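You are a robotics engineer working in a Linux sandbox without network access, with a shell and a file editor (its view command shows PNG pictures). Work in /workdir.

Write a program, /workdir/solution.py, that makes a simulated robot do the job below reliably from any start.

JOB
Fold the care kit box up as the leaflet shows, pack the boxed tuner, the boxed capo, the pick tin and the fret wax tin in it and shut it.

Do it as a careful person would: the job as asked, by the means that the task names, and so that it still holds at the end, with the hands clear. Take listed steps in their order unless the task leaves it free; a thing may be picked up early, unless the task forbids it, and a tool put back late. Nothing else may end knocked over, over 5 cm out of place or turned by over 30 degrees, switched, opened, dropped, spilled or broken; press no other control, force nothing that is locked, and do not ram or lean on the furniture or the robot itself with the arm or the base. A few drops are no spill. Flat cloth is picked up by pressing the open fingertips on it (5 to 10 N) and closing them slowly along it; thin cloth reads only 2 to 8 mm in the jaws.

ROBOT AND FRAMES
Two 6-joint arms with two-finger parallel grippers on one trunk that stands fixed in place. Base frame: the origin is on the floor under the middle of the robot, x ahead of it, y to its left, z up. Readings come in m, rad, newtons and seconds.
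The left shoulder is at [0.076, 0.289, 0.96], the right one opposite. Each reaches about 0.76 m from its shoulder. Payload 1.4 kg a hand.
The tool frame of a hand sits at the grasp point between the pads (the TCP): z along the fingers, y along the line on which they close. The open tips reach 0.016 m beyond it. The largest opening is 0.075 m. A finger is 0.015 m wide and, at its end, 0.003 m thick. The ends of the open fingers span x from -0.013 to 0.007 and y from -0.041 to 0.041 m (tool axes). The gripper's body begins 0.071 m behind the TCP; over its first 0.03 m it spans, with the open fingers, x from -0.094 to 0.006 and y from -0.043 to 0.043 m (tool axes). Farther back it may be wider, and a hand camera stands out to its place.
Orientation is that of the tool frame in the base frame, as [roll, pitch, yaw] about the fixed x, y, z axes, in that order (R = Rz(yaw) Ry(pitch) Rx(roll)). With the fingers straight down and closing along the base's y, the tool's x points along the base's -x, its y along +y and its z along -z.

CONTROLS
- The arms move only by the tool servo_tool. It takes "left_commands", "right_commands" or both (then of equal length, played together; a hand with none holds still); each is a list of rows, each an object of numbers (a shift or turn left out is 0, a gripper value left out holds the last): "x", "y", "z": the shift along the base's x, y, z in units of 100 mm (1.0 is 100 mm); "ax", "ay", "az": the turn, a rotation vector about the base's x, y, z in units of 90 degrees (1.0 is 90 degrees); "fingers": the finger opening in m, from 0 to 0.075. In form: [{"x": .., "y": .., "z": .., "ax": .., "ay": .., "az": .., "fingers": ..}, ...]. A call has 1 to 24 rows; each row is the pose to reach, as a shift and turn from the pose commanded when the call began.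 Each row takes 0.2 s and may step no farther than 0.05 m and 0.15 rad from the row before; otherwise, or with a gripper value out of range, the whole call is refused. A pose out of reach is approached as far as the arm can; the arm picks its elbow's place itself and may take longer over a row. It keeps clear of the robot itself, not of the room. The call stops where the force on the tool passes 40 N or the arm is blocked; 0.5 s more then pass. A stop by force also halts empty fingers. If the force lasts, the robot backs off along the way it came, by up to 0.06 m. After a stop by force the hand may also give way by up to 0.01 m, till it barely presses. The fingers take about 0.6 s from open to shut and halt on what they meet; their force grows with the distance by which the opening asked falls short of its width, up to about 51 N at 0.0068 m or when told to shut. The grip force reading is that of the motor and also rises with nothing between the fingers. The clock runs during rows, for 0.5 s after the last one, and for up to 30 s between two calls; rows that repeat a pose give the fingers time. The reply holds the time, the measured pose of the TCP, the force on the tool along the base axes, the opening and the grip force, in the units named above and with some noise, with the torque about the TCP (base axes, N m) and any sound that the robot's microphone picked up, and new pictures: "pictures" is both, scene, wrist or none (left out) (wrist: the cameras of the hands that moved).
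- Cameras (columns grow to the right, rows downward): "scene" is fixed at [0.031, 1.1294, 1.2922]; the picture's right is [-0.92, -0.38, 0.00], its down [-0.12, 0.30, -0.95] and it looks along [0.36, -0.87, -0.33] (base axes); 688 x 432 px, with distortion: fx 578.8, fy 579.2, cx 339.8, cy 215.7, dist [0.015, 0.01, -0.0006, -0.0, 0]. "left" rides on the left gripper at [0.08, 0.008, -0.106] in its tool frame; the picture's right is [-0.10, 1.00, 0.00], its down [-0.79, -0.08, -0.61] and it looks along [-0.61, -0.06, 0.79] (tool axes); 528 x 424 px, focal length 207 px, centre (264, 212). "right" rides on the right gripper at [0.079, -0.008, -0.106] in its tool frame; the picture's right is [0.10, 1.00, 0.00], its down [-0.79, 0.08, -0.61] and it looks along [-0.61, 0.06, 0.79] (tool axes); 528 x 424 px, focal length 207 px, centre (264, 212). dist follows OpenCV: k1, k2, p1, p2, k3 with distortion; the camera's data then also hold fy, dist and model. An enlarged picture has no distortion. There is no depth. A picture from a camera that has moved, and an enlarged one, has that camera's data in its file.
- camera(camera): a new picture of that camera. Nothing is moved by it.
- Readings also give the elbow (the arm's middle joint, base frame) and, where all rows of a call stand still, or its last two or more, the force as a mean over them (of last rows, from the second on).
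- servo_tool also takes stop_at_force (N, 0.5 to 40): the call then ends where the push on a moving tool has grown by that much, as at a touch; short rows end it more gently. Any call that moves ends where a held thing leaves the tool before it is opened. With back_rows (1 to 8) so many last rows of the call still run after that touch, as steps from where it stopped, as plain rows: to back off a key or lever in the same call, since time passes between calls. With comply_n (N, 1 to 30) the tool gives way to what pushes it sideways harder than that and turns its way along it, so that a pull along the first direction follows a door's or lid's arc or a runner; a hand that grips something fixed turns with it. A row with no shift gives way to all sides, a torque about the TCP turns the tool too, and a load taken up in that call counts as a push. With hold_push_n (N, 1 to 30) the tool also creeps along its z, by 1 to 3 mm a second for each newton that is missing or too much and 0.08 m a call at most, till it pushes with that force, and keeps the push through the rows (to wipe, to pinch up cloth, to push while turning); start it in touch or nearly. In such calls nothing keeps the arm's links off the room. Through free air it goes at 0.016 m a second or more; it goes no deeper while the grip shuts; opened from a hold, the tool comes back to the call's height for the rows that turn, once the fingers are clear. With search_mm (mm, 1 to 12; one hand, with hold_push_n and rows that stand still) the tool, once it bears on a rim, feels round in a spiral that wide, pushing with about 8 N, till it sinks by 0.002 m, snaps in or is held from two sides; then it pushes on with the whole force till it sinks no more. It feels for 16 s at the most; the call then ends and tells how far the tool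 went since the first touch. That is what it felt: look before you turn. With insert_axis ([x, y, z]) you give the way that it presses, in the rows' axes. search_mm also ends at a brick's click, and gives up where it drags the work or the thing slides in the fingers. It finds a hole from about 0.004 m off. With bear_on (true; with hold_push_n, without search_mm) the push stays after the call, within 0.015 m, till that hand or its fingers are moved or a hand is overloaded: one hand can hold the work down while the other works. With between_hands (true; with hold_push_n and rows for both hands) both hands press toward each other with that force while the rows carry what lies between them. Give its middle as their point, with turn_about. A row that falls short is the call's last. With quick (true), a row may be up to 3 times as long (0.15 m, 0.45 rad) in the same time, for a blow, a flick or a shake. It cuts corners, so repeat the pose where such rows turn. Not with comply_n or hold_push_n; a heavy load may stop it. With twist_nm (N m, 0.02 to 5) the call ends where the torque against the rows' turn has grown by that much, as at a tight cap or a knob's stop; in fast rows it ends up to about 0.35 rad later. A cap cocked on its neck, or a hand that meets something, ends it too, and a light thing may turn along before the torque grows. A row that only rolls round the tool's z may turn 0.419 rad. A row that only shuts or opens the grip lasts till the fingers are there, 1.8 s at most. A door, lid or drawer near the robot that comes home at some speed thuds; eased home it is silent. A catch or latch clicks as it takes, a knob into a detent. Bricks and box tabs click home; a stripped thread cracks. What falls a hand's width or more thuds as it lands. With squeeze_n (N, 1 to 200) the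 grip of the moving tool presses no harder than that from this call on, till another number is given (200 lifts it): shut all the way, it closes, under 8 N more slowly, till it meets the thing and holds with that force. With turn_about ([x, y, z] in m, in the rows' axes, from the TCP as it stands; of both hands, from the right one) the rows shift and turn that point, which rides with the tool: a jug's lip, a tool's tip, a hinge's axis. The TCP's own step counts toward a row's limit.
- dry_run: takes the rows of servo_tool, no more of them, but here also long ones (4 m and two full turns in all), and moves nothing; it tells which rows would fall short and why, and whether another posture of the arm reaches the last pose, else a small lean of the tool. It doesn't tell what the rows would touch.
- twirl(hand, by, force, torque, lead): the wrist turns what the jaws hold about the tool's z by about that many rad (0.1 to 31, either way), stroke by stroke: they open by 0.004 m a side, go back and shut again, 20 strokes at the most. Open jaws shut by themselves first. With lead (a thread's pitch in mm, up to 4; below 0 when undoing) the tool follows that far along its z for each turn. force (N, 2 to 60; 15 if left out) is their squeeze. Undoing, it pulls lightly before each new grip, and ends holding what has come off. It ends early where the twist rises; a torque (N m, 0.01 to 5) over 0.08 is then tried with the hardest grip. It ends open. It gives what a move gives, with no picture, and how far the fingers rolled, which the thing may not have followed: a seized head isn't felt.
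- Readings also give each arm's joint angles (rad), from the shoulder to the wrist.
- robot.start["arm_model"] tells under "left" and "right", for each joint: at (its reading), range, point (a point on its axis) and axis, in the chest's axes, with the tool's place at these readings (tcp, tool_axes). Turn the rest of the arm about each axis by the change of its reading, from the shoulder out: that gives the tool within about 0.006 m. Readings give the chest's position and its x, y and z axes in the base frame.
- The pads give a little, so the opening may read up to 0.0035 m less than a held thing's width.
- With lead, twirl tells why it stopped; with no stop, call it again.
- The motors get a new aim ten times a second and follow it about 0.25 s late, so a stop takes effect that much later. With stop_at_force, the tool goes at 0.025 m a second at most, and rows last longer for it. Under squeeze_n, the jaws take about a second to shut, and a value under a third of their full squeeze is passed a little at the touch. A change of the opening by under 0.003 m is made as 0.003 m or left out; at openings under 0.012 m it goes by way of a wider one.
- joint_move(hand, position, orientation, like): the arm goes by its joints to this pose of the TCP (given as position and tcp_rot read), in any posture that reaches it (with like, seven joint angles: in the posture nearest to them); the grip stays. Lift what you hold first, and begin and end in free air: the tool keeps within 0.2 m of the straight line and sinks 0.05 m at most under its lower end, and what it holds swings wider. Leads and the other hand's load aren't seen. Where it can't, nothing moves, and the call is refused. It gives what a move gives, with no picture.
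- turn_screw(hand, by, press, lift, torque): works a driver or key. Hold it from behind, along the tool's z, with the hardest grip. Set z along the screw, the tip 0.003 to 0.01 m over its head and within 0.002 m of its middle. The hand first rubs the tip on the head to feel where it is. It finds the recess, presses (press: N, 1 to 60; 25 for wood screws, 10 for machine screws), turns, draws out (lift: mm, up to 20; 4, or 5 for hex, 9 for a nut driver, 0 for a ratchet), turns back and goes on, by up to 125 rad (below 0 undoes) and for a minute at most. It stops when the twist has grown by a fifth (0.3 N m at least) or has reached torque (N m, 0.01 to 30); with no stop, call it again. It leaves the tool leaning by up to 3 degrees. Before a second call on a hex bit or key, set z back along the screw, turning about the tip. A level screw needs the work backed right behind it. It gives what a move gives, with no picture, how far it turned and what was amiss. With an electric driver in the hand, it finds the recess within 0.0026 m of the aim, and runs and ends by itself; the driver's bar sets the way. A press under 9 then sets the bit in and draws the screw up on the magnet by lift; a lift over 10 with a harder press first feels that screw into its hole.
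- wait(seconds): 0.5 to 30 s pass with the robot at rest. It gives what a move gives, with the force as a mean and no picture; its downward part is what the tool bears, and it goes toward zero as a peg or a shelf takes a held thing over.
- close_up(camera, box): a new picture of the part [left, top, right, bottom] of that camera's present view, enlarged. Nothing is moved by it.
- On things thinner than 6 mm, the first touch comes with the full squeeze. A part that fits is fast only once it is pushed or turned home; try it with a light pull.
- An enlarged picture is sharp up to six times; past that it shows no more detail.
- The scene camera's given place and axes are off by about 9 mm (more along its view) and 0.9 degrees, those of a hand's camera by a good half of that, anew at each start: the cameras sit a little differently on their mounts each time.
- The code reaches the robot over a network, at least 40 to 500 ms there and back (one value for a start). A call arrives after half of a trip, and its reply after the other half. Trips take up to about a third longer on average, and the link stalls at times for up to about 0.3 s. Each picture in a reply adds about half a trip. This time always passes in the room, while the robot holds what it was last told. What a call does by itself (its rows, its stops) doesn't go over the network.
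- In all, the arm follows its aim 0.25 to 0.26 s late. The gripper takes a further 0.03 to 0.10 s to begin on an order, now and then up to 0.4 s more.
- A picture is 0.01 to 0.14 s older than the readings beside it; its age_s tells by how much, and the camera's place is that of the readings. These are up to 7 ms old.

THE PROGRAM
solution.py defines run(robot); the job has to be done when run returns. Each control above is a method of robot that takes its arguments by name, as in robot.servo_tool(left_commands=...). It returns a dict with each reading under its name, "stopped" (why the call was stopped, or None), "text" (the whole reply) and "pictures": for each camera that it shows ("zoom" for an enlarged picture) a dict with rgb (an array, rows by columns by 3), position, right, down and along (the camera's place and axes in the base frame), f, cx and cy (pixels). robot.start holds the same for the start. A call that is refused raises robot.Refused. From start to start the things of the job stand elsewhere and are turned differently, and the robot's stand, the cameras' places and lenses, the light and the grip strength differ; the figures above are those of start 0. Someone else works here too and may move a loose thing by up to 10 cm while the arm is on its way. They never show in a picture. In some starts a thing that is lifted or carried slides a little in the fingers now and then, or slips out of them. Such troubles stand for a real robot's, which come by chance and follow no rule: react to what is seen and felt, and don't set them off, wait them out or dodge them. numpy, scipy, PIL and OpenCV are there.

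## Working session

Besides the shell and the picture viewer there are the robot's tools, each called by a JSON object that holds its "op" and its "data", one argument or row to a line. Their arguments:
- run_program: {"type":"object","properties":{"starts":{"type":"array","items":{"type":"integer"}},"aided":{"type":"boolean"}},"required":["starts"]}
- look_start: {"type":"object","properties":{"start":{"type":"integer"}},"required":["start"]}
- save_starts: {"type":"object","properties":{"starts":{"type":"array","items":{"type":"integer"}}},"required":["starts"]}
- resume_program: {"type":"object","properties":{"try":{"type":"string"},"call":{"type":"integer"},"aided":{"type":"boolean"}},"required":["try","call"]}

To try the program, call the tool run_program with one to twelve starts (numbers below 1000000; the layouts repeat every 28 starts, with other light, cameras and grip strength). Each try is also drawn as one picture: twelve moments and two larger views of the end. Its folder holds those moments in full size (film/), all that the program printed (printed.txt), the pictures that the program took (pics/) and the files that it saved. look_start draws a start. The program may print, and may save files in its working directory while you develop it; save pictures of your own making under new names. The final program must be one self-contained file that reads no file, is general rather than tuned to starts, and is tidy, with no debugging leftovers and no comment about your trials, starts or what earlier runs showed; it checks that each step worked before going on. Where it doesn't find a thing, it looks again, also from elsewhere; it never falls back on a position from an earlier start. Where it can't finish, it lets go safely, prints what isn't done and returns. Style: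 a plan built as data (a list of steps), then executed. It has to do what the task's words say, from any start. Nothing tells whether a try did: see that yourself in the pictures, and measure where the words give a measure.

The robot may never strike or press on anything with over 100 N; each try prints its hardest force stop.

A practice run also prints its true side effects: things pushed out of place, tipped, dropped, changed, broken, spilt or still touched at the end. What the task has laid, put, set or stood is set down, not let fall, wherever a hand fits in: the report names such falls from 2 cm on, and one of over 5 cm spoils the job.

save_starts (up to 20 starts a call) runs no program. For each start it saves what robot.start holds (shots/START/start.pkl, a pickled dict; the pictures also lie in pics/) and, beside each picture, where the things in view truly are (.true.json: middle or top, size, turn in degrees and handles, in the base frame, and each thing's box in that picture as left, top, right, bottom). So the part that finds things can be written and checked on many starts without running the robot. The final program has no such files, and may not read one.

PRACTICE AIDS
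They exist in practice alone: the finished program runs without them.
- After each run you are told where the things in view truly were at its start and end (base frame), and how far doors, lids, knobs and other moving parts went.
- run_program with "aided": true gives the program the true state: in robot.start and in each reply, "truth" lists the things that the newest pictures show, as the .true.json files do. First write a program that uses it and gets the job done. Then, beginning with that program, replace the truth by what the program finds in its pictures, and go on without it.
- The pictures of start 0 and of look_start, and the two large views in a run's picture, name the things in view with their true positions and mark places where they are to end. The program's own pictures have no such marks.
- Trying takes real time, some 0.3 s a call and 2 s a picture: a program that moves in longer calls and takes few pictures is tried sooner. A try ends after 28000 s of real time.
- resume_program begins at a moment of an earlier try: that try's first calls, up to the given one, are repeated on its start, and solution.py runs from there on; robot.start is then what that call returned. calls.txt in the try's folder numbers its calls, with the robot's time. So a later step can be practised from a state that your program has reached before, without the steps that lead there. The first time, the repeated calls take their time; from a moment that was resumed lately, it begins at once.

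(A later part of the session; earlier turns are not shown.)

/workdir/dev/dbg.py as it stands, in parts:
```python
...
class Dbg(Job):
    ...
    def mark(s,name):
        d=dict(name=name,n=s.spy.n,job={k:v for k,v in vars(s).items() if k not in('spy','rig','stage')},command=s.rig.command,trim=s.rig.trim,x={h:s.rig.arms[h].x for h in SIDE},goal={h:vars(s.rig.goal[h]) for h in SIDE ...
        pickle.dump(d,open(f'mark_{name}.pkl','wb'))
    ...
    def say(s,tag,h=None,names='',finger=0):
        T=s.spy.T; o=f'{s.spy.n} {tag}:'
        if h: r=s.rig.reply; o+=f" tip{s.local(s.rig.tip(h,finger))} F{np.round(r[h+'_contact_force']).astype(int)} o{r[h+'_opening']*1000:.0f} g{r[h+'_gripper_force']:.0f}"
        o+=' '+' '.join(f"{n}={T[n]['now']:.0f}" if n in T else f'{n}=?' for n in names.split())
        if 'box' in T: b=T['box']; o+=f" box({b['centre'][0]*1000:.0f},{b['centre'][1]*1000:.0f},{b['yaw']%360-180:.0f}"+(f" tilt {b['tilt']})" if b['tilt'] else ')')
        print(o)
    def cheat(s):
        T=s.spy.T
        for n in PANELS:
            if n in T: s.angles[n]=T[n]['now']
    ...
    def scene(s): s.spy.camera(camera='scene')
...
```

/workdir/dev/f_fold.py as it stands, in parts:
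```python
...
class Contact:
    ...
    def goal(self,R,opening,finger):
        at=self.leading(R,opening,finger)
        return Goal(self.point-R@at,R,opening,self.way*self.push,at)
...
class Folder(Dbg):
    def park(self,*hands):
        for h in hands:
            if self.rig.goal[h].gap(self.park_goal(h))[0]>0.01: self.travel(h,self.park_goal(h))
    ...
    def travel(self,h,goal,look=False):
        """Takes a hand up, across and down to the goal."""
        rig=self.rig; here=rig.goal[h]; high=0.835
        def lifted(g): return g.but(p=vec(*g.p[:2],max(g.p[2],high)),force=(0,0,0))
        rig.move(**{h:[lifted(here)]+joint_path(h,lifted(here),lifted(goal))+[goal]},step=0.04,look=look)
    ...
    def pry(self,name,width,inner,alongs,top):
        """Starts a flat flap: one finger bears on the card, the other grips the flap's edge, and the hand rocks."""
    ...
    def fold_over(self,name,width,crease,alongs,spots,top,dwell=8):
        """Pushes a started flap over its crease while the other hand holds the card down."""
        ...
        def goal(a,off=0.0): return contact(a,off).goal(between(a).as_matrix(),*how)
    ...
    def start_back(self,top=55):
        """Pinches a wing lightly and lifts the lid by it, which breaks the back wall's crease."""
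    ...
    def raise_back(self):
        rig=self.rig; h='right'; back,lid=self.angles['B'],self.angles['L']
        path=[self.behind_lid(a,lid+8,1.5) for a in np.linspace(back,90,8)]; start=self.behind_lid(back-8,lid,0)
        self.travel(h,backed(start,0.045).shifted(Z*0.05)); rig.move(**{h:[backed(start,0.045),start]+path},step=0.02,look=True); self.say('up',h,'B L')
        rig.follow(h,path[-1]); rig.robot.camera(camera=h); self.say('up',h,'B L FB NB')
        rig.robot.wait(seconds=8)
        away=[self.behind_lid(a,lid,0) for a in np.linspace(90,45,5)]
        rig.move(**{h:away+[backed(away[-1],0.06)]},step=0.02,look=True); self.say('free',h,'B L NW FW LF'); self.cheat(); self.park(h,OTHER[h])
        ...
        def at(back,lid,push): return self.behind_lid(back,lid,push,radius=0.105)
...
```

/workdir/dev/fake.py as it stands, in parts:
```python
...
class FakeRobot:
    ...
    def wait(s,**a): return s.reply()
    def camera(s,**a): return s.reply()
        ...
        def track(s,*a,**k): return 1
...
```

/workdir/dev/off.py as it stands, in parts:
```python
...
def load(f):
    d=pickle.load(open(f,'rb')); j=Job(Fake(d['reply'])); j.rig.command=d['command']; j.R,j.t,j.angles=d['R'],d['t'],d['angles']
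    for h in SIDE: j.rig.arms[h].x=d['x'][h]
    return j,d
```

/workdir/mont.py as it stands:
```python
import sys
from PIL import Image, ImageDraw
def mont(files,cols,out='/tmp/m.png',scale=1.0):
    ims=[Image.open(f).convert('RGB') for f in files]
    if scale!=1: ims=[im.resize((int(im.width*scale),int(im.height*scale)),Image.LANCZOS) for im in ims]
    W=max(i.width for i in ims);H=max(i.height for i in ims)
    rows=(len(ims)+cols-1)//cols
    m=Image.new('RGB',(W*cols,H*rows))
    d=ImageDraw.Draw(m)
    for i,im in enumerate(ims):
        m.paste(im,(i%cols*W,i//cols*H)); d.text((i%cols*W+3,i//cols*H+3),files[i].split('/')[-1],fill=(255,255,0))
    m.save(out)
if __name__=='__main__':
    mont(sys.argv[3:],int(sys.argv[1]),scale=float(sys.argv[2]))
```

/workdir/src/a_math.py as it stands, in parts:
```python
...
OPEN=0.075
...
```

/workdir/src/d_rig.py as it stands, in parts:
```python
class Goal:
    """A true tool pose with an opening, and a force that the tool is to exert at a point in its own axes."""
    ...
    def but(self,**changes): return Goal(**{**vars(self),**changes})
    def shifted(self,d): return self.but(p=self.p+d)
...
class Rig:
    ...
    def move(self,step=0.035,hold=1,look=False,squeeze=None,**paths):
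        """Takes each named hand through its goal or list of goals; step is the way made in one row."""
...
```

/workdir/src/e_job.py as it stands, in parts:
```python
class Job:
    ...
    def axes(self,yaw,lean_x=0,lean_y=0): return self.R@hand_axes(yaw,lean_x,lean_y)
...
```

```bash
cd /workdir && cat dev/dbg.py dev/fake.py; for e in 2{0,1,2,3,4,5,6,7,8,9} 30 31 32 33; do echo "## e$e"; cat dev/e$e.py; done
```

```text
import json,pickle,base64,sys
np.set_printoptions(precision=4,suppress=True,linewidth=200)
SHORT={'care kit box':'box','right front ear':'NF','left front ear':'FF','right back ear':'NB','left back ear':'FB','right side':'N','left side':'F','front wall':'W','wall top':'T','inner wall':'I','back wall':'B','lid':'L','lid flap':'LF','right lid wing':'NW','left lid wing':'FW'}
def truth(r): return {SHORT.get(t['name'][13:],SHORT.get(t['name'],t['name'])):t for t in r.get('truth',[])}
class Spy:
    def __init__(s,robot): s.r=robot; s.start=robot.start; s.Refused=robot.Refused; s.n=0; s.T=truth(robot.start); s.job=None
    def __getattr__(s,k):
        def call(**a):
            r=getattr(s.r,k)(**a); s.n+=1; s.T=truth(r) or s.T
            if s.job and 'clock' in r: open('log.jsonl','a').write(json.dumps({'n':s.n,**{k:v for k,v in r.items() if k not in('pictures','text','truth')}})+'\n')
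            for key in r:
                if key not in s.start and key not in('stopped','text','pictures','truth') and not any(w in key for w in('joints allow','mean force','taken','stop')): print('  >>',key,str(r[key])[:150])
            return r
        return call
class Dbg(Job):
    def __init__(s,robot):
        s.spy=Spy(robot); Job.__init__(s,s.spy); s.spy.job=s; s.stage=None
        if 'RESUME' in globals():
            d=pickle.loads(base64.b64decode(RESUME)); s.spy.n=d['n']; s.stage=d['name']; vars(s).update(d['job']); s.rig.command=d['command']; s.rig.trim=d['trim']
            for h in SIDE: s.rig.arms[h].x=d['x'][h]; s.rig.goal[h]=Goal(**d['goal'][h])
    def mark(s,name):
        d=dict(name=name,n=s.spy.n,job={k:v for k,v in vars(s).items() if k not in('spy','rig','stage')},command=s.rig.command,trim=s.rig.trim,x={h:s.rig.arms[h].x for h in SIDE},goal={h:vars(s.rig.goal[h]) for h in SIDE})
        pickle.dump(d,open(f'mark_{name}.pkl','wb'))
    def local(s,p): return ((p-s.t)@s.R*1000-[0,0,1.5]).round(1)
    def say(s,tag,h=None,names='',finger=0):
        T=s.spy.T; o=f'{s.spy.n} {tag}:'
        if h: r=s.rig.reply; o+=f" tip{s.local(s.rig.tip(h,finger))} F{np.round(r[h+'_contact_force']).astype(int)} o{r[h+'_opening']*1000:.0f} g{r[h+'_gripper_force']:.0f}"
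        o+=' '+' '.join(f"{n}={T[n]['now']:.0f}" if n in T else f'{n}=?' for n in names.split())
        if 'box' in T: b=T['box']; o+=f" box({b['centre'][0]*1000:.0f},{b['centre'][1]*1000:.0f},{b['yaw']%360-180:.0f}"+(f" tilt {b['tilt']})" if b['tilt'] else ')')
        print(o)
    def cheat(s):
        T=s.spy.T
        for n in PANELS:
            if n in T: s.angles[n]=T[n]['now']
    def keep(s,h,tag=''):
        pickle.dump(dict(h=h,tag=tag,reply={k:v for k,v in s.rig.reply.items()},command=s.rig.command,x={k:a.x for k,a in s.rig.arms.items()},R=s.R,t=s.t,angles=dict(s.angles),goal=vars(s.rig.goal[h])),open(f'keep_{s.spy.n:03d}.pkl','wb'))
    def scene(s): s.spy.camera(camera='scene')
    def note(s,view,camera):
        im=view.rgb[...,::-1].copy()
        for n,(R,t) in panel_frames(s.R,s.t,s.angles).items():
            P=(PANELS[n].points+Z*HALF*np.sign((camera.t-t)@R[:,2]))@R.T+t
            for u in camera.pixels(P[camera.local(P)[:,2]>0.03]): cv2.circle(im,tuple(np.clip(np.round(u),-9,9999).astype(int).tolist()),0,(255,0,255),-1)
        cv2.imwrite(f'fit_{s.spy.n:03d}_{view.arm.h[0]}.png',im)
    def audit(s,h,*ats):
        """Where the picture puts these tool points in the box's axes."""
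        s.rig.reply['pictures']=None; view=s.rig.view(h); old=dict(s.angles); s.cheat(); frames=panel_frames(s.R,s.t,s.angles); s.angles=old
        start=view.camera(); hidden=view.hidden(); x=np.zeros(6)
        for reach in(16,12,8,5,3,3):
            names,points,seen,normals,sought=match_outline(view,start.moved(x),frames,hidden,reach); room=placed(frames,names,points)
            x,r,_=solve(lambda y:misses(start.moved(y),room,seen,normals),x,np.r_[[0.01]*3,[0.04]*3],reach/3)
        c=start.moved(x); m=view.on_tool(); R=c.R@m.R.T; p=c.t-R@m.t
        im=view.rgb[...,::-1].copy()
        for n,(Rn,t) in frames.items():
            P=(PANELS[n].points+Z*HALF*np.sign((c.t-t)@Rn[:,2]))@Rn.T+t
            for u in c.pixels(P[c.local(P)[:,2]>0.03]): cv2.circle(im,tuple(np.clip(np.round(u),-9,9999).astype(int).tolist()),0,(255,0,255),-1)
        for a in ats: cv2.circle(im,tuple(np.round(m.pixels(a)).astype(int).tolist()),2,(0,255,0),-1)
        cv2.imwrite(f'audit_{s.spy.n:03d}.png',im); p0,R0=s.rig.pose(h)
        print('  audit',(np.abs(r)<1.2).sum(),sought,*[f'{s.local(p+R@a)} est {s.local(p0+R0@a)}' for a in ats])
"""Kinematic stand-in for planning checks: exec this after the solution's text."""
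import time,io,contextlib
class FakeRobot:
    class Refused(Exception): pass
    def __init__(s):
        s.pose={h:(vec(0.34,0.42*SIDE[h],0.95),DOWN) for h in SIDE}; s.o={h:OPEN for h in SIDE}; s.start=s.reply(); s.rows=0; s.log=[]
    def reply(s):
        r={'stopped':None,'text':'','pictures':{}}
        for h,(p,R) in s.pose.items(): r.update({h+'_position':p,h+'_tcp_rot':Rotation.from_matrix(R).as_euler('xyz'),h+'_opening':s.o[h],h+'_gripper_force':0,h+'_contact_force':[0,0,0]})
        return r
    def servo_tool(s,**a):
        start=dict(s.pose); n=max(len(a.get(h+'_commands',[])) for h in SIDE)
        for i in range(n):
            for h in SIDE:
                if h+'_commands' in a:
                    r=a[h+'_commands'][i]; p,R=start[h]
                    s.pose[h]=(p+vec(r['x'],r['y'],r['z'])/10,rot(vec(r['ax'],r['ay'],r['az'])*np.pi/2)@R); s.o[h]=r['fingers']
            s.log.append({h:Goal(*s.pose[h],s.o[h]) for h in SIDE}); s.rows+=1
        return s.reply()
    def wait(s,**a): return s.reply()
    def camera(s,**a): return s.reply()
def fake(cls,x,y,yaw,**angles):
    globals().pop('RESUME',None)
    class F(cls):
        def track(s,*a,**k): return 1
        def cheat(s): pass
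        def say(s,*a,**k): pass
        def mark(s,*a): pass
    j=F(FakeRobot()); j.R,j.t=turn(Z,yaw),vec(x,y,BOARD_Z+HALF); j.angles=angles
    return j
def worst(j):
    g=[1,1]
    for row in j.spy.r.log:
        a,b=(arm_balls(h,row[h])[0] for h in SIDE); g=[min(g[0],ball_gap(a,b)),min(g[1],platform_gap(a),platform_gap(b))]
    j.spy.r.log=[]
    return np.round(np.array(g)*1000)
## e20
def run(robot):
    j=Dbg(robot); j.find_blank(); j.mark('cal'); j.say('cal')
## e21
def run(robot):
    j=Dbg(robot); rig=j.rig; h='left'; y=40; ly=22
    def G(t,g,x,z=0,F=0): return tip_goal(j.at(x,y,z),j.R@turn(Y,-t)@hand_axes(-90,0,ly),g,-1,(0,0,-F))
    rig.move(left=[G(0,.072,70,60),G(-2,.072,70,12)],look=True); print(j.track(h),j.t,np.degrees(rotvec(j.R)))
    rig.move(left=G(-2,.072,70,6)); rig.settle(h); j.say('over',h,'F',-1)
    rig.move(left=G(-2,.072,70,0,20),step=0.006,hold=2,look=True); j.say('press',h,'F',-1); print(j.local(rig.tip(h,1)))
    rig.move(left=rig.goal[h].but(opening=0.03),squeeze=7,hold=5,look=True); j.say('grip',h,'F',-1); print(j.local(rig.tip(h,1)))
    for t in (2,5,9,13,17,21,25,30,35,40,45,50):
        x=j.local(rig.tip(h,-1))[0] if t==2 else x
        rig.move(left=G(t,rig.opening(h),x,0,16).but(opening=0.03),hold=1,look=True); j.say(f't{t}',h,'F',-1)
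        if t in(25,): j.mark('t25')
    j.mark('t50'); j.scene()
    rig.move(left=G(50,rig.opening(h),x-8,8).but(opening=0.075),hold=2,look=True); j.say('open',h,'F',-1)
    rig.move(left=G(20,0.075,x-30,50),hold=2,look=True); j.say('away',h,'F',-1); j.mark('away')
    j.spy.wait(seconds=20); j.scene(); j.say('later',None,'F')
## e22
def run(robot):
    j=Dbg(robot); rig=j.rig
    for h,s in SIDE.items():
        for x,y,yaw,lx,ly in((0,20,0,0,0),(-60,30,-90,0,0),(40,30,-90,-25,15),(-60,0,-90,15,25),(0,30,-30,-10,35)):
            R=j.axes(s*yaw,lx,s*ly); G=lambda z,F=(0,0,0):tip_goal(j.at(x,s*y,z),R,0,0,F)
            rig.move(**{h:G(40)},look=True); j.track(h); rig.move(**{h:G(6)},hold=2,look=True); j.keep(h,'free')
            for F in((0,0,-3),(0,0,-9),(0,0,-15),(2,0,-15),(0,2,-15),(0,0,-6)):
                rig.move(**{h:G(0,F)},step=0.008,hold=2,look=True); j.keep(h); j.say(f'{F}',h)
            rig.move(**{h:G(40)})
        j.park(h)
## e23
def run(robot):
    j=Dbg(robot); rig=j.rig; h='left'; y=40; ly=22; L=48; C=86.5
    def G(t,g,x,z=0,F=0): return tip_goal(j.at(x,y,z),j.R@turn(Y,-t)@hand_axes(-90,0,ly),g,-1,(0,0,-F))
    def gap(x,t,a): return ((C-x)*np.cos(np.radians(t))+L*np.cos(np.radians(a-t)))/1000
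    def flap(x,t,up):
        return t+np.degrees(np.arcsin(np.clip((up+(C-x)*np.sin(np.radians(t)))/L,-1,1)))
    rest=0
    for stage,top in enumerate((18,30,30,30)):
        x=66
        rig.move(left=[G(0,.075,x,30),G(-2.5,.075,x,12)],look=True); j.cheat(); print(j.track(h),j.t,np.degrees(rotvec(j.R)))
        rig.move(left=G(-2.5,.075,x,6)); rig.settle(h)
        rig.move(left=G(-2.5,.075,x,0,20),step=0.006,hold=0)
        up=L*np.sin(np.radians(rest+2))+0.5
        g=gap(x,-2,rest)
        rig.move(left=G(-2.5,g,x,0,20).but(opening=0),squeeze=11,hold=3); j.say('grip',h,'F',-1)
        x=C+L*np.cos(np.radians(rest))-rig.opening(h)*1000
        path=[]
        for t in np.linspace(2,top,8):
            a=flap(x,t,up); g=gap(x,t,a); path.append(G(t,g,x,0,20).but(opening=0))
        rig.move(left=path,hold=0,look=True); j.say(f't{t} a{a:.0f} g{g*1000:.0f} x{x:.0f}',h,'F',-1)
        rig.move(left=G(t,0.075,x-3,2),hold=2,look=True); j.say('open',h,'F',-1)
        j.mark(f's{stage}')
        rest=j.spy.T['F']['now']
    j.scene()
## e24
def run(robot):
    j=Dbg(robot); rig=j.rig; h='left'; y=40; ly=22; L=48; C=86.5
    def G(t,g,x,z=0,F=0): return tip_goal(j.at(x,y,z),j.R@turn(Y,-t)@hand_axes(-90,0,ly),g,-1,(0,0,-F))
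    def W(n):
        o=[]
        for i in range(n):
            r=j.spy.wait(seconds=0.5); o.append(f"{r['clock']:.1f}:{r[h+'_opening']*1000:.1f}/{r[h+'_gripper_force']:.1f}")
        print('   ',' '.join(o))
    def S(tag): r=rig.reply; print(tag,f"{r['clock']:.1f}:{r[h+'_opening']*1000:.1f}/{r[h+'_gripper_force']:.1f}",j.local(rig.tip(h,-1)),j.local(rig.tip(h,1)),np.round(r[h+'_contact_force']))
    x=68
    rig.move(left=[G(0,.073,x,60),G(-2,.073,x,12)],look=True); print(j.track(h),j.t,np.degrees(rotvec(j.R)))
    rig.move(left=G(-2,.073,x,6)); rig.settle(h)
    rig.move(left=G(-2,.073,x,0,20),step=0.006,hold=1); S('press'); j.mark('press')
    rig.move(left=G(-2,.0665,x,0,20).but(opening=0.0),squeeze=4,hold=0); S('grip'); W(6)
    for t in (4,10,16):
        rig.move(left=G(t,.0665,x,0,20).but(opening=0.0),hold=0); S(f't{t}'); W(5)
    rig.move(left=rig.goal[h],look=True); j.say('end',h,'F',-1)
## e25
def run(robot):
    j=Dbg(robot); rig=j.rig; h='left'; y=35; ly=22; L=48; C=86.5
    def G(x,z,g=0.04,F=(0,0,0)): return tip_goal(j.at(x,y,z),j.R@hand_axes(-90,0,ly),g,1,F)
    def H(z,F=0): return tip_goal(j.at(-65,-50,z),j.R@hand_axes(-45,-10,-32),0,0,(0,0,-F))
    def P(a,up=10):
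        s,c=np.sin(np.radians(a)),np.cos(np.radians(a))
        r=L-up; F=j.R@vec(-s,0,c)*(0.005*min(a-rest,a*0.5)/0.04+1)
        return G(C+L*c+1.5*s,L*s-up,F=F) if a<=90 else G(C+r*c+1.5*s,r*s-1.5*c-1.5,F=F)
    rig.move(left=[rig.goal[h].shifted(Z*0.06),G(135,60)],right=H(70),look=True); j.cheat(); print(j.track(h),j.t,np.degrees(rotvec(j.R)))
    rig.move(right=H(6)); rig.move(right=H(0,25),step=0.006); j.say('hold','right','F',0)
    rest=37
    for top,T in ((90,0),(90,10),(90,30),(120,0),(140,0),(160,0),(175,0),(175,10)):
        start=C+L*np.cos(np.radians(rest))+8
        rig.move(left=[G(start,60),G(start,L*np.sin(np.radians(rest))-18)])
        rig.move(left=[P(a) for a in np.linspace(rest+3,top,10)],look=True); j.say(f'to{top} {j.local(rig.goal[h].p+rig.goal[h].R@rig.goal[h].at)}',h,'F FF',1)
        if T: j.spy.wait(seconds=T)
        rig.move(left=[P(a) for a in np.linspace(top,max(rest,top*0.5),5)]+[G(start+5,40)],look=True); j.say(f'back {T}',h,'F FF',1)
        rest=j.spy.T['F']['now']; j.mark(f'a{top}')
    j.scene()
## e26
def run(robot):
    j=Folder(robot); rig=j.rig
    A=[('left',35),('right',-35)]
    for name,spots in(('F',[('base',-55,-50),('base',-55,50),('base',-30,-55),('base',-30,55)]),('N',[('base',45,-50),('base',45,50),('base',25,-55),('base',25,55)])):
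        for k in range(4):
            a=j.angles.get(name,0)
            if a>16: break
            j.pry(name,0.048,A,15 if a<4 else 25)
        j.mark(name+'p')
        j.fold_over(name,0.048,0.147,A,spots,132); j.mark(name)
    j.scene()
## e27
def run(robot):
    j=Folder(robot); rig=j.rig; h='left'; name='N'; width=0.048; finger=-1
    j.travel('left',tip_goal(j.at(20,40,110),j.axes(-90,0,10),OPEN),look=True); print(j.track('left'),j.t)
    j.press('right',tip_goal(j.at(45,-50),j.axes(45,0,-30),force=-Z*24))
    for tilt,push,down in ((-7,8,12),(-4,12,12),(-20,8,12)):
        s=Swing(j.frames(),name,35); R=turn(s.axis,tilt)@jaws_along(s.out,finger)
        def G(p,F=(0,0,0)): return tip_goal(p,R,0.06,finger,F)
        j.travel(h,G(s.back(0,width+0.006)+Z*0.008)); rig.settle(h)
        rig.move(left=G(s.back(0,width+0.005),-Z*down),step=0.006,hold=0); j.say('down',h,name,finger)
        rig.move(left=G(s.back(0,width),-Z*down-s.out*(push+4)),step=0.006,hold=0); j.say('in',h,name,finger)
        for a in (0,2,5,9,13,17,21,25):
            rig.move(left=G(s.back(a,width),s.way(a)*(0.05*a+0.3)-s.ray(a)*push),step=0.006,hold=0,look=True); j.say(f'a{a}',h,name,finger)
            if j.local(rig.tip(h,finger))[0]>-122: break
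        rig.move(left=G(s.back(a,width+0.012)),look=True); j.say('off',h,name,finger); j.cheat(); j.track(h)
## e28
def run(robot):
    j=Folder(robot); rig=j.rig
    j.travel('left',tip_goal(j.at(20,40,110),j.axes(-90,0,10),OPEN),look=True); print(j.track('left'),j.t)
    for name,h,along,width,finger,lean,t0,n in (('F','left',35,.048,1,-22,-2.5,6),('N','left',35,.048,-1,0,-2.5,6),('FW','right',-205,.04,-1,0,-2.5,6),('NW','right',-205,.04,1,0,-3.5,6),('LF','right',0,.04,-1,0,-2.5,3)):
        s=Swing(j.frames(),name,along); R=turn(s.out,lean)@jaws_along(s.out,finger)
        def stand(tilt,opening,press,span=0.068,above=0):
            return tip_goal(s.origin+s.out*(width-span)+Z*(HALF+above),turn(s.axis,tilt)@R,opening,-finger,-Z*press)
        j.park(OTHER[h]); j.travel(h,stand(t0,OPEN,0,above=0.04),look=True); j.cheat(); j.track(h); s=Swing(j.frames(),name,along)
        rig.move(**{h:stand(t0,OPEN,0,above=0.006)}); rig.settle(h)
        rig.move(**{h:stand(t0,OPEN,24)},step=0.008,hold=0); print(j.local(rig.tip(h,-finger)),j.local(rig.tip(h,finger)))
        rig.move(**{h:stand(t0,0.068,24).but(opening=0.064)},squeeze=22,hold=0); j.say('grip',h,name,-finger)
        rig.move(**{h:[stand(t,0.066-0.007*u,24,0.066-0.006*u).but(opening=0.063-0.008*u) for u,t in zip(np.linspace(0,1,n),np.linspace(1,14,n))]},hold=0,look=True); j.say('tilt',h,name,-finger)
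        rig.move(**{h:rig.goal[h]},hold=12,look=True); j.say('held',h,name,-finger)
        rig.move(**{h:stand(14,OPEN,20,0.06)},hold=0,look=True); j.say('open',h,name,-finger)
        rig.move(**{h:[stand(14,OPEN,0,0.06,0.003),stand(0,OPEN,0,0.06,0.05)]},hold=0)
## e29
def run(robot):
    j=Folder(robot); rig=j.rig; j.park('left')
    for name in('FF','NF','FB','NB'): j.fold_ear(name,135); j.mark(name)
    j.scene(); j.say('end',None,'F N FF NF FB NB')
## e30
def run(robot):
    j=Folder(robot); rig=j.rig
    if j.stage=='upright':
        for top in(32,36):
            j.pry('I',0.0454,0.015,[('left',a) for a in(-22,22)],top); j.say('pried',None,'W T I')
            if j.angles['T']+j.angles['I']>10: break
        j.mark('Ip')
    j.roll_front(); j.mark('front')
    j.scene(); j.say('end',None,'F N FF NF FB NB')
## e31
def run(robot):
    j=Folder(robot); rig=j.rig
    j.roll_front(); j.mark('front')
    j.scene(); j.say('end',None,'W T I F N FF NF FB NB')
## e32
def run(robot):
    j=Folder(robot); rig=j.rig
    def look():
        g=Goal(j.at(-20,-150,130),j.axes(0,0,-10),OPEN); j.travel('right',g,look=True); j.cheat(); print(j.track('right'),j.t)
    if j.stage=='front':
        j.angles.update(W=90,T=80,I=100,F=89,N=89,FF=90,NF=90); look()
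    for name,crease,alongs,spots in(('NW',0.13,[('right',-215),('left',-200)],[('L',30,-140),('L',0,-140),('B',0,-115)]),('FW',0.13,[('right',-215),('left',-200)],[('L',-30,-140),('L',0,-140),('B',0,-115)]),('LF',0.155,[('right',-10),('right',15)],[('L',0,-150),('L',0,-135)])):
        if j.angles.get(name,0)>60: continue
        for top in(18,26,30):
            j.pry(name,0.040,0.021,alongs,top)
            if j.angles[name]>13: break
        j.fold_over(name,0.040,crease,alongs,spots,168); j.mark(name)
    j.scene(); j.say('end',None,'NW FW LF')
## e33
def run(robot):
    j=Folder(robot); rig=j.rig
    if j.stage=='LF': j.start_back(); j.raise_back(); j.mark('back')
    j.shut()
    j.scene(); j.say('end',None,'B L NW FW LF')
```

```bash
cd /workdir && ls runs/062_start10 runs/062_start10/film; cat runs/062_start10/printed.txt | head -60; ls runs | tail -20; ls *.png pics | head -30
```

```text
runs/062_start10:
calls.txt
film
film.png
log.jsonl
mark_down.pkl
pics
printed.txt
solution.py

runs/062_start10/film:
00_626s.png
01_626s.png
02_661s.png
03_661s.png
04_697s.png
05_697s.png
06_734s.png
07_734s.png
08_746s.png
09_746s.png
10_746s.png
11_746s.png
305 shut: tip[ -5.4 -34.6 124.8] F[-5 -3  0] o0 g42 B=90 L=10 NW=101 FW=103 LF=103 box(402,54,-7)
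309 shut: tip[ -1.  -17.5 109.2] F[-3 -3  2] o0 g42 B=90 L=24 NW=101 FW=103 LF=103 box(406,56,-5 tilt 1)
311 shut: tip[-1.1 -7.7 98.3] F[-1 -2  3] o0 g42 B=90 L=36 NW=101 FW=103 LF=103 box(407,57,-5)
316 shut: tip[ 1.3  0.8 83.6] F[4 2 1] o0 g42 B=90 L=52 NW=101 FW=103 LF=103 box(408,56,-5)
319 shut: tip[-1.2  5.6 73.5] F[-3 -4  3] o0 g42 B=90 L=62 NW=101 FW=103 LF=103 box(407,57,-5)
321 shut: tip[-0.9  8.2 64.3] F[-1 -2  4] o0 g42 B=90 L=71 NW=101 FW=? LF=103 box(407,56,-5)
323 shut: tip[-0.9 10.9 54.3] F[2 1 3] o0 g42 B=90 L=83 NW=101 FW=? LF=103 box(407,56,-5)
325 shut: tip[-1.3 11.3 50.2] F[0 0 4] o0 g42 B=90 L=87 NW=101 FW=? LF=102 box(407,56,-5)
327 shut: tip[-0.7 11.4 44.5] F[-1 -2  8] o0 g42 B=90 L=93 NW=101 FW=? LF=103 box(407,56,-5)
330 free: tip[-1.4 12.5 46.1] F[-1 -2  0] o0 g42 B=90 L=93 NW=101 FW=? LF=103 box(407,57,-5)
332 free: tip[-0.9 12.9 54.1] F[ 1 -1 -2] o0 g43 B=90 L=84 NW=101 FW=? LF=102 box(407,56,-5)
334 free: tip[-0.8 12.7 79.9] F[ 1  0 -3] o0 g42 B=84 L=69 NW=101 FW=? LF=102 box(407,56,-5)
336 free: tip[  0.4  13.4 139.4] F[ 0  0 -3] o0 g42 B=71 L=58 NW=101 FW=103 LF=102 box(407,56,-6)
339 end: B=? L=53 NW=? FW=? LF=? box(407,20,-6)
043_start10
044_start10
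045_start10
046_start10
047_start10
048_start10
049_start10
050_start10
051_start10
052_start10
053_start10
054_start10
055_start10
056_start10
057_start10
058_start10
059_start10
060_start10
061_start10
062_start10
pics:ls: cannot access '*.png': No such file or directory
```

```bash
cd /workdir && grep -l -i leaflet runs/*/printed.txt | head; ls runs/001*/pics runs/002*/pics runs/003*/pics | head -50; cat shots/10/*true.json | head -c 5000
```

```text
runs/002_start4/pics:
000_left.json
000_left.png
000_right.json
000_right.png
000_scene.json
000_scene.png
001_zoom.json
001_zoom.png
002_zoom.json
002_zoom.png
003_zoom.json
003_zoom.png
004_zoom.json
004_zoom.png
005_zoom.json
005_zoom.png
006_zoom.json
006_zoom.png

runs/003_start7/pics:
000_left.json
000_left.png
000_right.json
000_right.png
000_scene.json
000_scene.png
001_left.json
001_left.png
001_right.json
001_right.png
001_scene.json
001_scene.png
002_zoom.json
002_zoom.png
003_zoom.json
003_zoom.png
004_left.json
004_left.png
004_right.json
004_right.png
004_scene.json
004_scene.png
005_zoom.json
005_zoom.png
006_zoom.json
006_zoom.png
007_zoom.json
007_zoom.png
008_left.jsonls: cannot access 'runs/001*/pics': No such file or directory
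cat: 'shots/10/*true.json': No such file or directory
```

```bash
cd /workdir && ls shots/10 shots/10/*; ls runs/003_start7/pics | tail -40; python3 - <<'P'
import json,glob
for f in glob.glob('shots/10/**/*scene*true.json',recursive=True):
    d=json.load(open(f))
    for t in (d if isinstance(d,list) else d.get('things',d)):
        print(t)
P
```

```text
shots/10/start.pkl

shots/10:
pics
start.pkl

shots/10/pics:
000_left.json
000_left.png
000_left.true.json
000_right.json
000_right.png
000_right.true.json
000_scene.json
000_scene.png
000_scene.true.json
000_left.json
000_left.png
000_right.json
000_right.png
000_scene.json
000_scene.png
001_left.json
001_left.png
001_right.json
001_right.png
001_scene.json
001_scene.png
002_zoom.json
002_zoom.png
003_zoom.json
003_zoom.png
004_left.json
004_left.png
004_right.json
004_right.png
004_scene.json
004_scene.png
005_zoom.json
005_zoom.png
006_zoom.json
006_zoom.png
007_zoom.json
007_zoom.png
008_left.json
008_left.png
008_right.json
008_right.png
008_scene.json
008_scene.png
009_zoom.json
009_zoom.png
010_zoom.json
010_zoom.png
{'name': 'care kit box', 'centre': [0.423, 0.015, 0.754], 'size': [0.173, 0.153, 0.003], 'yaw': -178.0, 'tilt': 0, 'foot_top_z': [0.753, 0.756], 'box': [250, 204, 379, 272]}
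{'name': 'boxed tuner', 'centre': [0.451, 0.339, 0.764], 'size': [0.06, 0.042, 0.022], 'yaw': 111.0, 'tilt': 0, 'foot_top_z': [0.753, 0.775], 'box': [161, 322, 208, 369]}
{'name': 'care kit box inside', 'top': [0.423, 0.014, 0.756], 'size': [0.146, 0.116], 'yaw': -178.0}
{'name': 'boxed capo', 'centre': [0.307, 0.292, 0.762], 'size': [0.066, 0.036, 0.018], 'yaw': -53.0, 'tilt': 0, 'foot_top_z': [0.753, 0.771], 'box': [283, 333, 318, 384]}
{'name': 'pick tin', 'centre': [0.38, -0.401, 0.761], 'size': [0.048, 0.048, 0.017], 'yaw': 11.0, 'tilt': 0, 'foot_top_z': [0.753, 0.77], 'box': [406, 139, 428, 154]}
{'name': 'fret wax tin', 'centre': [0.298, -0.387, 0.762], 'size': [0.044, 0.044, 0.018], 'yaw': -26.0, 'tilt': 0, 'foot_top_z': [0.753, 0.771], 'box': [440, 148, 462, 164]}
{'name': 'care kit box right front ear', 'centre': [0.309, 0.114, 0.754], 'handles': [[0.313, 0.137, 0.754]], 'moves': 'turns', 'axis': [1.0, 0.03, 0.0], 'pivot': [0.31, 0.085, 0.754], 'now': -0.0, 'shut_open': [90.0, 0.0], 'box': [333, 271, 374, 299]}
{'name': 'care kit box right lid wing', 'centre': [0.329, -0.187, 0.754], 'handles': [[0.316, -0.199, 0.754]], 'moves': 'turns', 'axis': [-0.03, 1.0, 0.0], 'pivot': [0.348, -0.184, 0.754], 'now': 0.0, 'shut_open': [90.0, 0.0], 'box': [387, 180, 424, 211]}
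{'name': 'care kit box lid', 'centre': [0.429, -0.181, 0.754], 'moves': 'turns', 'axis': [-1.0, -0.03, 0.0], 'pivot': [0.427, -0.109, 0.754], 'now': 0.0, 'shut_open': [90.0, 0.0], 'box': [306, 165, 408, 211]}
{'name': 'care kit box right back ear', 'centre': [0.316, -0.088, 0.754], 'handles': [[0.321, -0.109, 0.754]], 'moves': 'turns', 'axis': [-1.0, -0.03, 0.0], 'pivot': [0.314, -0.061, 0.754], 'now': 0.0, 'shut_open': [90.0, 0.0], 'box': [380, 211, 409, 230]}
{'name': 'care kit box wall top', 'centre': [0.419, 0.143, 0.754], 'moves': 'turns', 'axis': [1.0, 0.03, 0.0], 'pivot': [0.419, 0.14, 0.754], 'now': -0.0, 'shut_open': [90.0, 0.0], 'box': [234, 261, 332, 291]}
{'name': 'care kit box inner wall', 'centre': [0.418, 0.17, 0.754], 'handles': [[0.418, 0.186, 0.754]], 'moves': 'turns', 'axis': [1.0, 0.03, 0.0], 'pivot': [0.419, 0.147, 0.754], 'now': 0.0, 'shut_open': [90.0, 0.0], 'box': [220, 263, 330, 309]}
{'name': 'care kit box front wall', 'centre': [0.42, 0.116, 0.754], 'moves': 'turns', 'axis': [1.0, 0.03, 0.0], 'pivot': [0.421, 0.092, 0.754], 'now': -0.0, 'shut_open': [90.0, 0.0], 'box': [233, 245, 346, 290]}
{'name': 'care kit box back wall', 'centre': [0.426, -0.085, 0.754], 'moves': 'turns', 'axis': [-1.0, -0.03, 0.0], 'pivot': [0.426, -0.061, 0.754], 'now': -0.0, 'shut_open': [90.0, 0.0], 'box': [292, 192, 387, 224]}
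{'name': 'care kit box lid flap', 'centre': [0.432, -0.272, 0.754], 'handles': [[0.433, -0.284, 0.754]], 'moves': 'turns', 'axis': [-1.0, -0.03, 0.0], 'pivot': [0.432, -0.252, 0.754], 'now': 0.0, 'shut_open': [90.0, 0.0], 'box': [341, 158, 406, 178]}
{'name': 'care kit box right side', 'centre': [0.313, 0.012, 0.754], 'moves': 'turns', 'axis': [-0.03, 1.0, 0.0], 'pivot': [0.337, 0.012, 0.754], 'now': 0.0, 'shut_open': [90.0, 0.0], 'box': [347, 225, 404, 279]}
```

View /workdir/runs/062_start10/film.png

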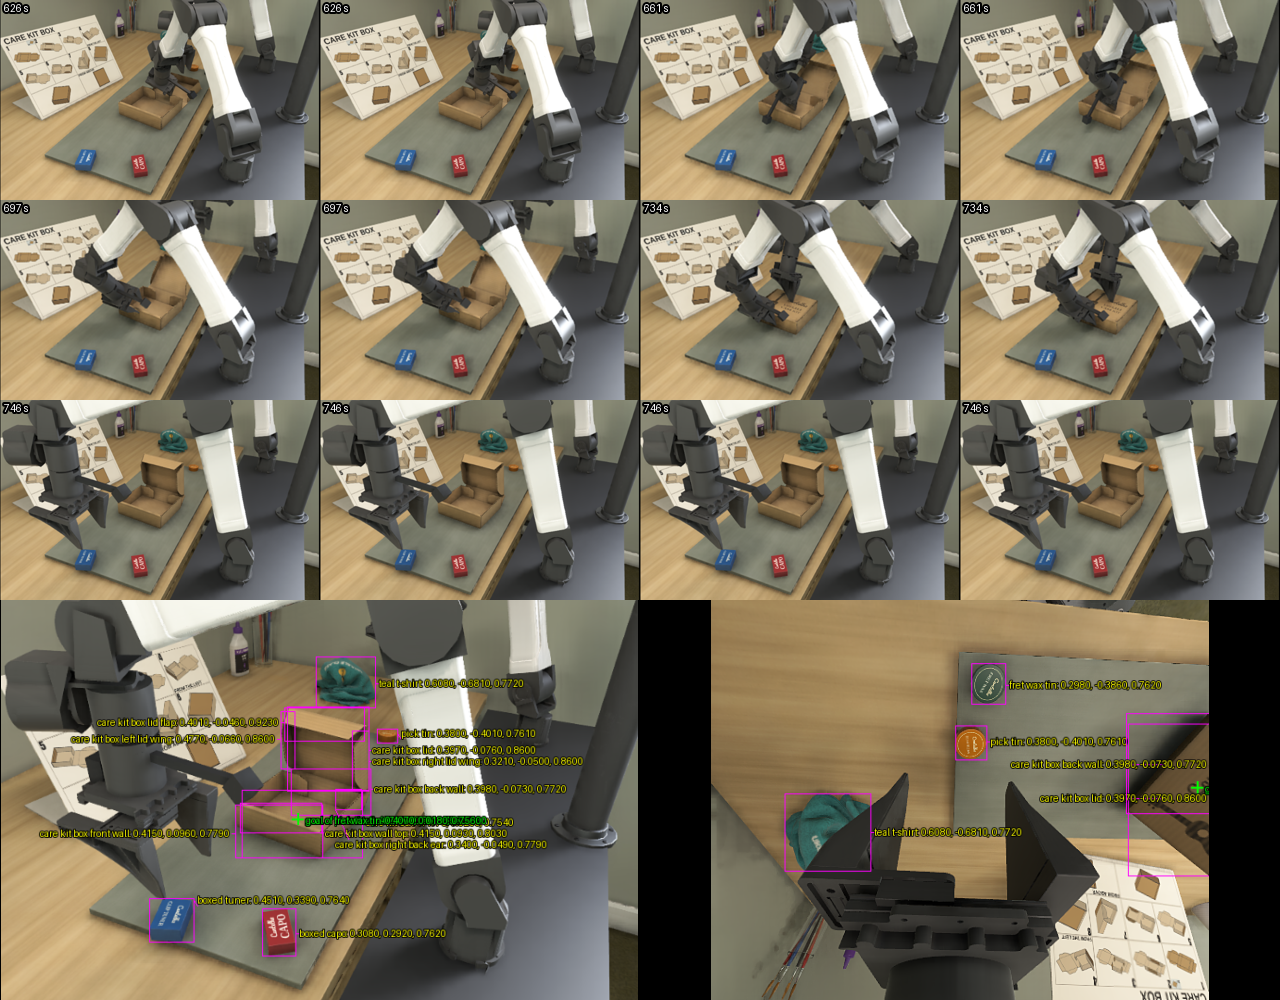

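```bash
cd /workdir && python3 mont.py 4 0.45 runs/002_start4/pics/00[1-6]_zoom.png runs/003_start7/pics/*zoom.png; python3 -c "
import cv2;print(cv2.imread('/tmp/m.png').shape)"; ls runs/003_start7/pics/*zoom.png
```

```text
(776, 1236, 3)
runs/003_start7/pics/002_zoom.png
runs/003_start7/pics/003_zoom.png
runs/003_start7/pics/005_zoom.png
runs/003_start7/pics/006_zoom.png
runs/003_start7/pics/007_zoom.png
runs/003_start7/pics/009_zoom.png
runs/003_start7/pics/010_zoom.png
```

View /tmp/m.png

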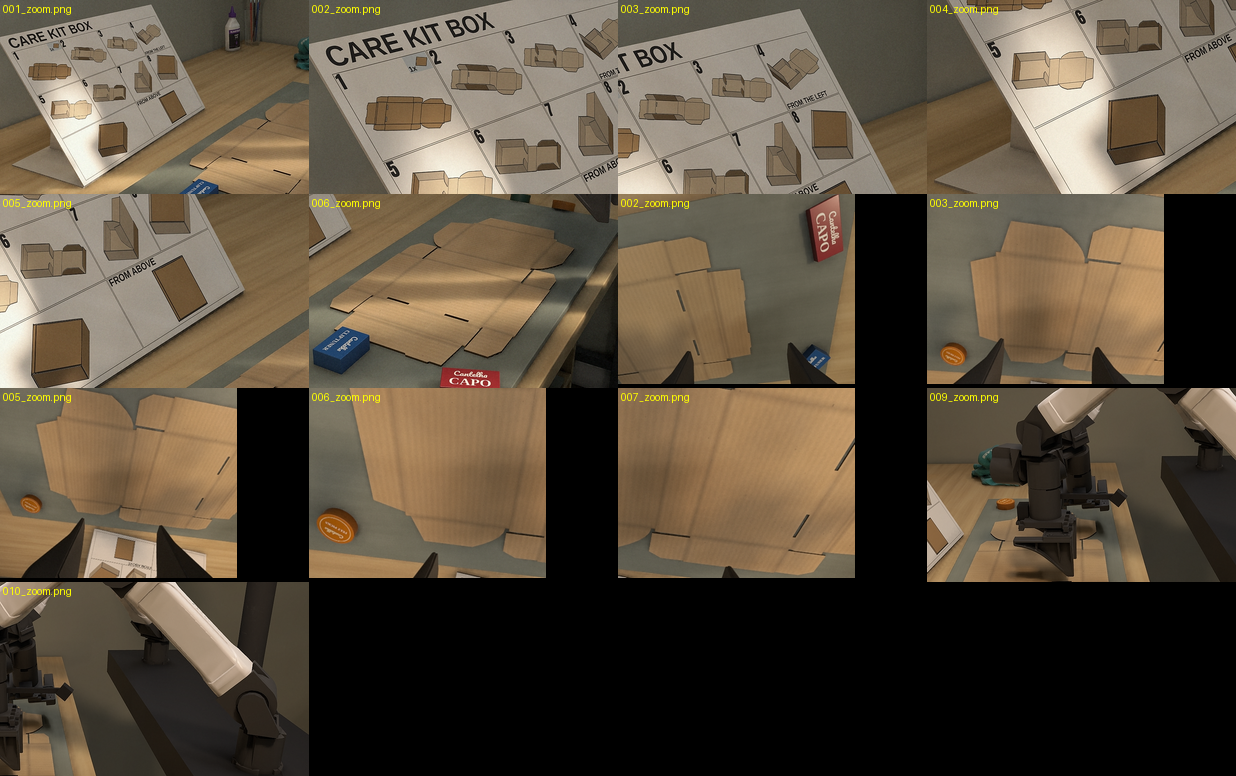

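```bash
cd /workdir && cat > dev/e34.py <<'P'
def run(robot):
    j=Folder(robot); rig=j.rig; h='right'
    g=rig.goal[h]
    rig.move(right=g.but(force=-Z*12),step=0.005); j.say('firm',h,'B L')
    for k in range(8): j.spy.wait(seconds=30)
    g=g.but(force=(0,0,0))
    for z in(0.005,0.015,0.04,0.1): rig.move(**{h:g.shifted(Z*z)},step=0.01); rig.robot.camera(camera='left'); j.say('free',h,'B L NW FW LF')
    j.park(h,'left'); j.scene(); j.say('end',None,'B L NW FW LF')
P
./mk e34 062 down
```

```text
resume 062_start10 call 328
```

{"op": "resume_program", "data": {
  "try": "062_start10",
  "call": 328,
  "aided": true
}}

```text
start 10: the program ran to its end; ended at 992 s after 20 calls; force stops 0; side effects: none; picture: runs/063_start10/film.png
truly, at the start (base frame, m): care kit box middle [0.423, 0.015, 0.754], turned -178.0 degrees; boxed tuner middle [0.451, 0.339, 0.764], turned 111.0 degrees; care kit box inside top [0.423, 0.014, 0.756], turned -178.0 degrees; boxed capo middle [0.307, 0.292, 0.762], turned -53.0 degrees; pick tin middle [0.38, -0.401, 0.761], turned 11.0 degrees; fret wax tin middle [0.298, -0.387, 0.762], turned -26.0 degrees; care kit box right front ear middle [0.309, 0.114, 0.754], turned to -0.0 degrees (shut 90.0, open 0.0); care kit box right lid wing middle [0.329, -0.187, 0.754], turned to 0.0 degrees (shut 90.0, open 0.0); care kit box lid middle [0.429, -0.181, 0.754], turned to 0.0 degrees (shut 90.0, open 0.0); care kit box right back ear middle [0.316, -0.088, 0.754], turned to 0.0 degrees (shut 90.0, open 0.0); care kit box wall top middle [0.419, 0.143, 0.754], turned to -0.0 degrees (shut 90.0, open 0.0); care kit box inner wall middle [0.418, 0.17, 0.754], turned to 0.0 degrees (shut 90.0, open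 0.0); care kit box front wall middle [0.42, 0.116, 0.754], turned to -0.0 degrees (shut 90.0, open 0.0); care kit box back wall middle [0.426, -0.085, 0.754], turned to -0.0 degrees (shut 90.0, open 0.0); care kit box lid flap middle [0.432, -0.272, 0.754], turned to 0.0 degrees (shut 90.0, open 0.0); care kit box right side middle [0.313, 0.012, 0.754], turned to 0.0 degrees (shut 90.0, open 0.0)
truly, at the end (base frame, m): care kit box middle [0.406, 0.021, 0.754], turned 174.0 degrees; boxed tuner middle [0.451, 0.339, 0.764], turned 111.0 degrees; care kit box inside top [0.406, 0.019, 0.756], turned 174.0 degrees; boxed capo middle [0.308, 0.293, 0.762], turned -53.0 degrees; pick tin middle [0.38, -0.401, 0.761], turned 11.0 degrees; fret wax tin middle [0.298, -0.386, 0.762], turned -26.0 degrees; care kit box wall top middle [0.415, 0.094, 0.803], turned to 79.0 degrees (shut 90.0, open 0.0); care kit box front wall middle [0.415, 0.097, 0.779], turned to 89.5 degrees (shut 90.0, open 0.0); care kit box lid middle [0.396, -0.072, 0.86], turned to 53.9 degrees (shut 90.0, open 0.0); care kit box inner wall middle [0.414, 0.09, 0.78], turned to 100.0 degrees (shut 90.0, open 0.0); care kit box lid flap middle [0.4, -0.04, 0.922], turned to 102.5 degrees (shut 90.0, open 0.0); care kit box right lid wing middle [0.32, -0.045, 0.86], turned to 101.0 degrees (shut 90.0, open 0.0); care kit box left lid wing middle [0.476, -0.063, 0.86], turned to 102.6 degrees (shut 90.0, open 0.0); care kit box back wall middle [0.396, -0.071, 0.773], turned to 48.2 degrees (shut 90.0, open 0.0); teal t-shirt middle [0.608, -0.681, 0.772], its own corners (two of the hem, then the upper outer ends) [[0.529, -0.685, 0.741], [0.601, -0.677, 0.741], [0.657, -0.779, 0.741], [0.553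, -0.604, 0.741]], the middle of its top edge [0.692, -0.703, 0.745], 20% lying open; care kit box right back ear middle [0.339, -0.047, 0.779], turned to 86.5 degrees (shut 90.0, open 0.0)
truly, parts that move: care kit box right front ear turns from 90 (shut) to 0 (open) degrees: -0 at the start, -0 to -0 on the way, -0 at the end; care kit box right lid wing turns from 90 (shut) to 0 (open) degrees: 0 at the start, 0 to 103.3 on the way, 101 at the end; care kit box lid turns from 90 (shut) to 0 (open) degrees: 0 at the start, -0.1 to 93 on the way, 53.9 at the end; care kit box right back ear turns from 90 (shut) to 0 (open) degrees: 0 at the start, 0 to 90.1 on the way, 86.5 at the end; care kit box wall top turns from 90 (shut) to 0 (open) degrees: -0 at the start, -0 to 79.7 on the way, 79 at the end; care kit box inner wall turns from 90 (shut) to 0 (open) degrees: 0 at the start, 0 to 100 on the way, 100 at the end; care kit box front wall turns from 90 (shut) to 0 (open) degrees: -0 at the start, -0 to 89.5 on the way, 89.5 at the end; care kit box back wall turns from 90 (shut) to 0 (open) degrees: -0 at the start, -0 to 90.6 on the way, 48.2 at the end
329 firm: tip[-0.6 11.8 45.3] F[ 1 -2 20] o0 g42 B=91 L=93 box(407,57,-5)
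339 free: tip[-1.6 14.6 46.2] F[ 1  0 -2] o0 g42 B=90 L=93 NW=101 FW=103 LF=104 box(407,59,-5)
341 free: tip[-1.4 13.4 55.9] F[ 0  0 -2] o0 g43 B=90 L=83 NW=101 FW=103 LF=103 box(407,59,-5)
343 free: tip[-0.6 13.8 79.1] F[ 1  0 -3] o0 g42 B=84 L=69 NW=101 FW=103 LF=102 box(407,58,-5)
345 free: tip[ -0.2  13.5 140.6] F[ 1  1 -2] o0 g43 B=70 L=58 NW=101 FW=103 LF=102 box(406,58,-6)
348 end: B=48 L=54 NW=101 FW=103 LF=102 box(406,21,-6)
```

```bash
cd /workdir && cat > dev/e32.py <<'P'
def run(robot):
    j=Folder(robot); rig=j.rig
    def look():
        g=Goal(j.at(-20,-150,130),j.axes(0,0,-10),OPEN); j.travel('right',g,look=True); j.cheat(); print(j.track('right'),j.t)
    if j.stage=='front':
        j.angles.update(W=90,T=80,I=100,F=89,N=89,FF=90,NF=90); look()
    for name,crease,alongs,spots,end in(('NW',0.13,[('right',-215),('left',-200)],[('L',30,-140),('L',0,-140),('B',0,-115)],154),('FW',0.13,[('right',-215),('left',-200)],[('L',-30,-140),('L',0,-140),('B',0,-115)],154),('LF',0.155,[('right',-10),('right',15)],[('L',0,-150),('L',0,-135)],104)):
        if j.angles.get(name,0)>50: continue
        for top in(18,26,30):
            j.pry(name,0.040,0.021,alongs,top)
            if j.angles[name]>13: break
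        j.fold_over(name,0.040,crease,alongs,spots,end); j.mark(name)
    j.start_back(); j.raise_back(); j.mark('back')
    j.scene(); j.say('end',None,'NW FW LF B L')
P
./mk e32 059 front
```

```text
resume 059_start10 call 216
```

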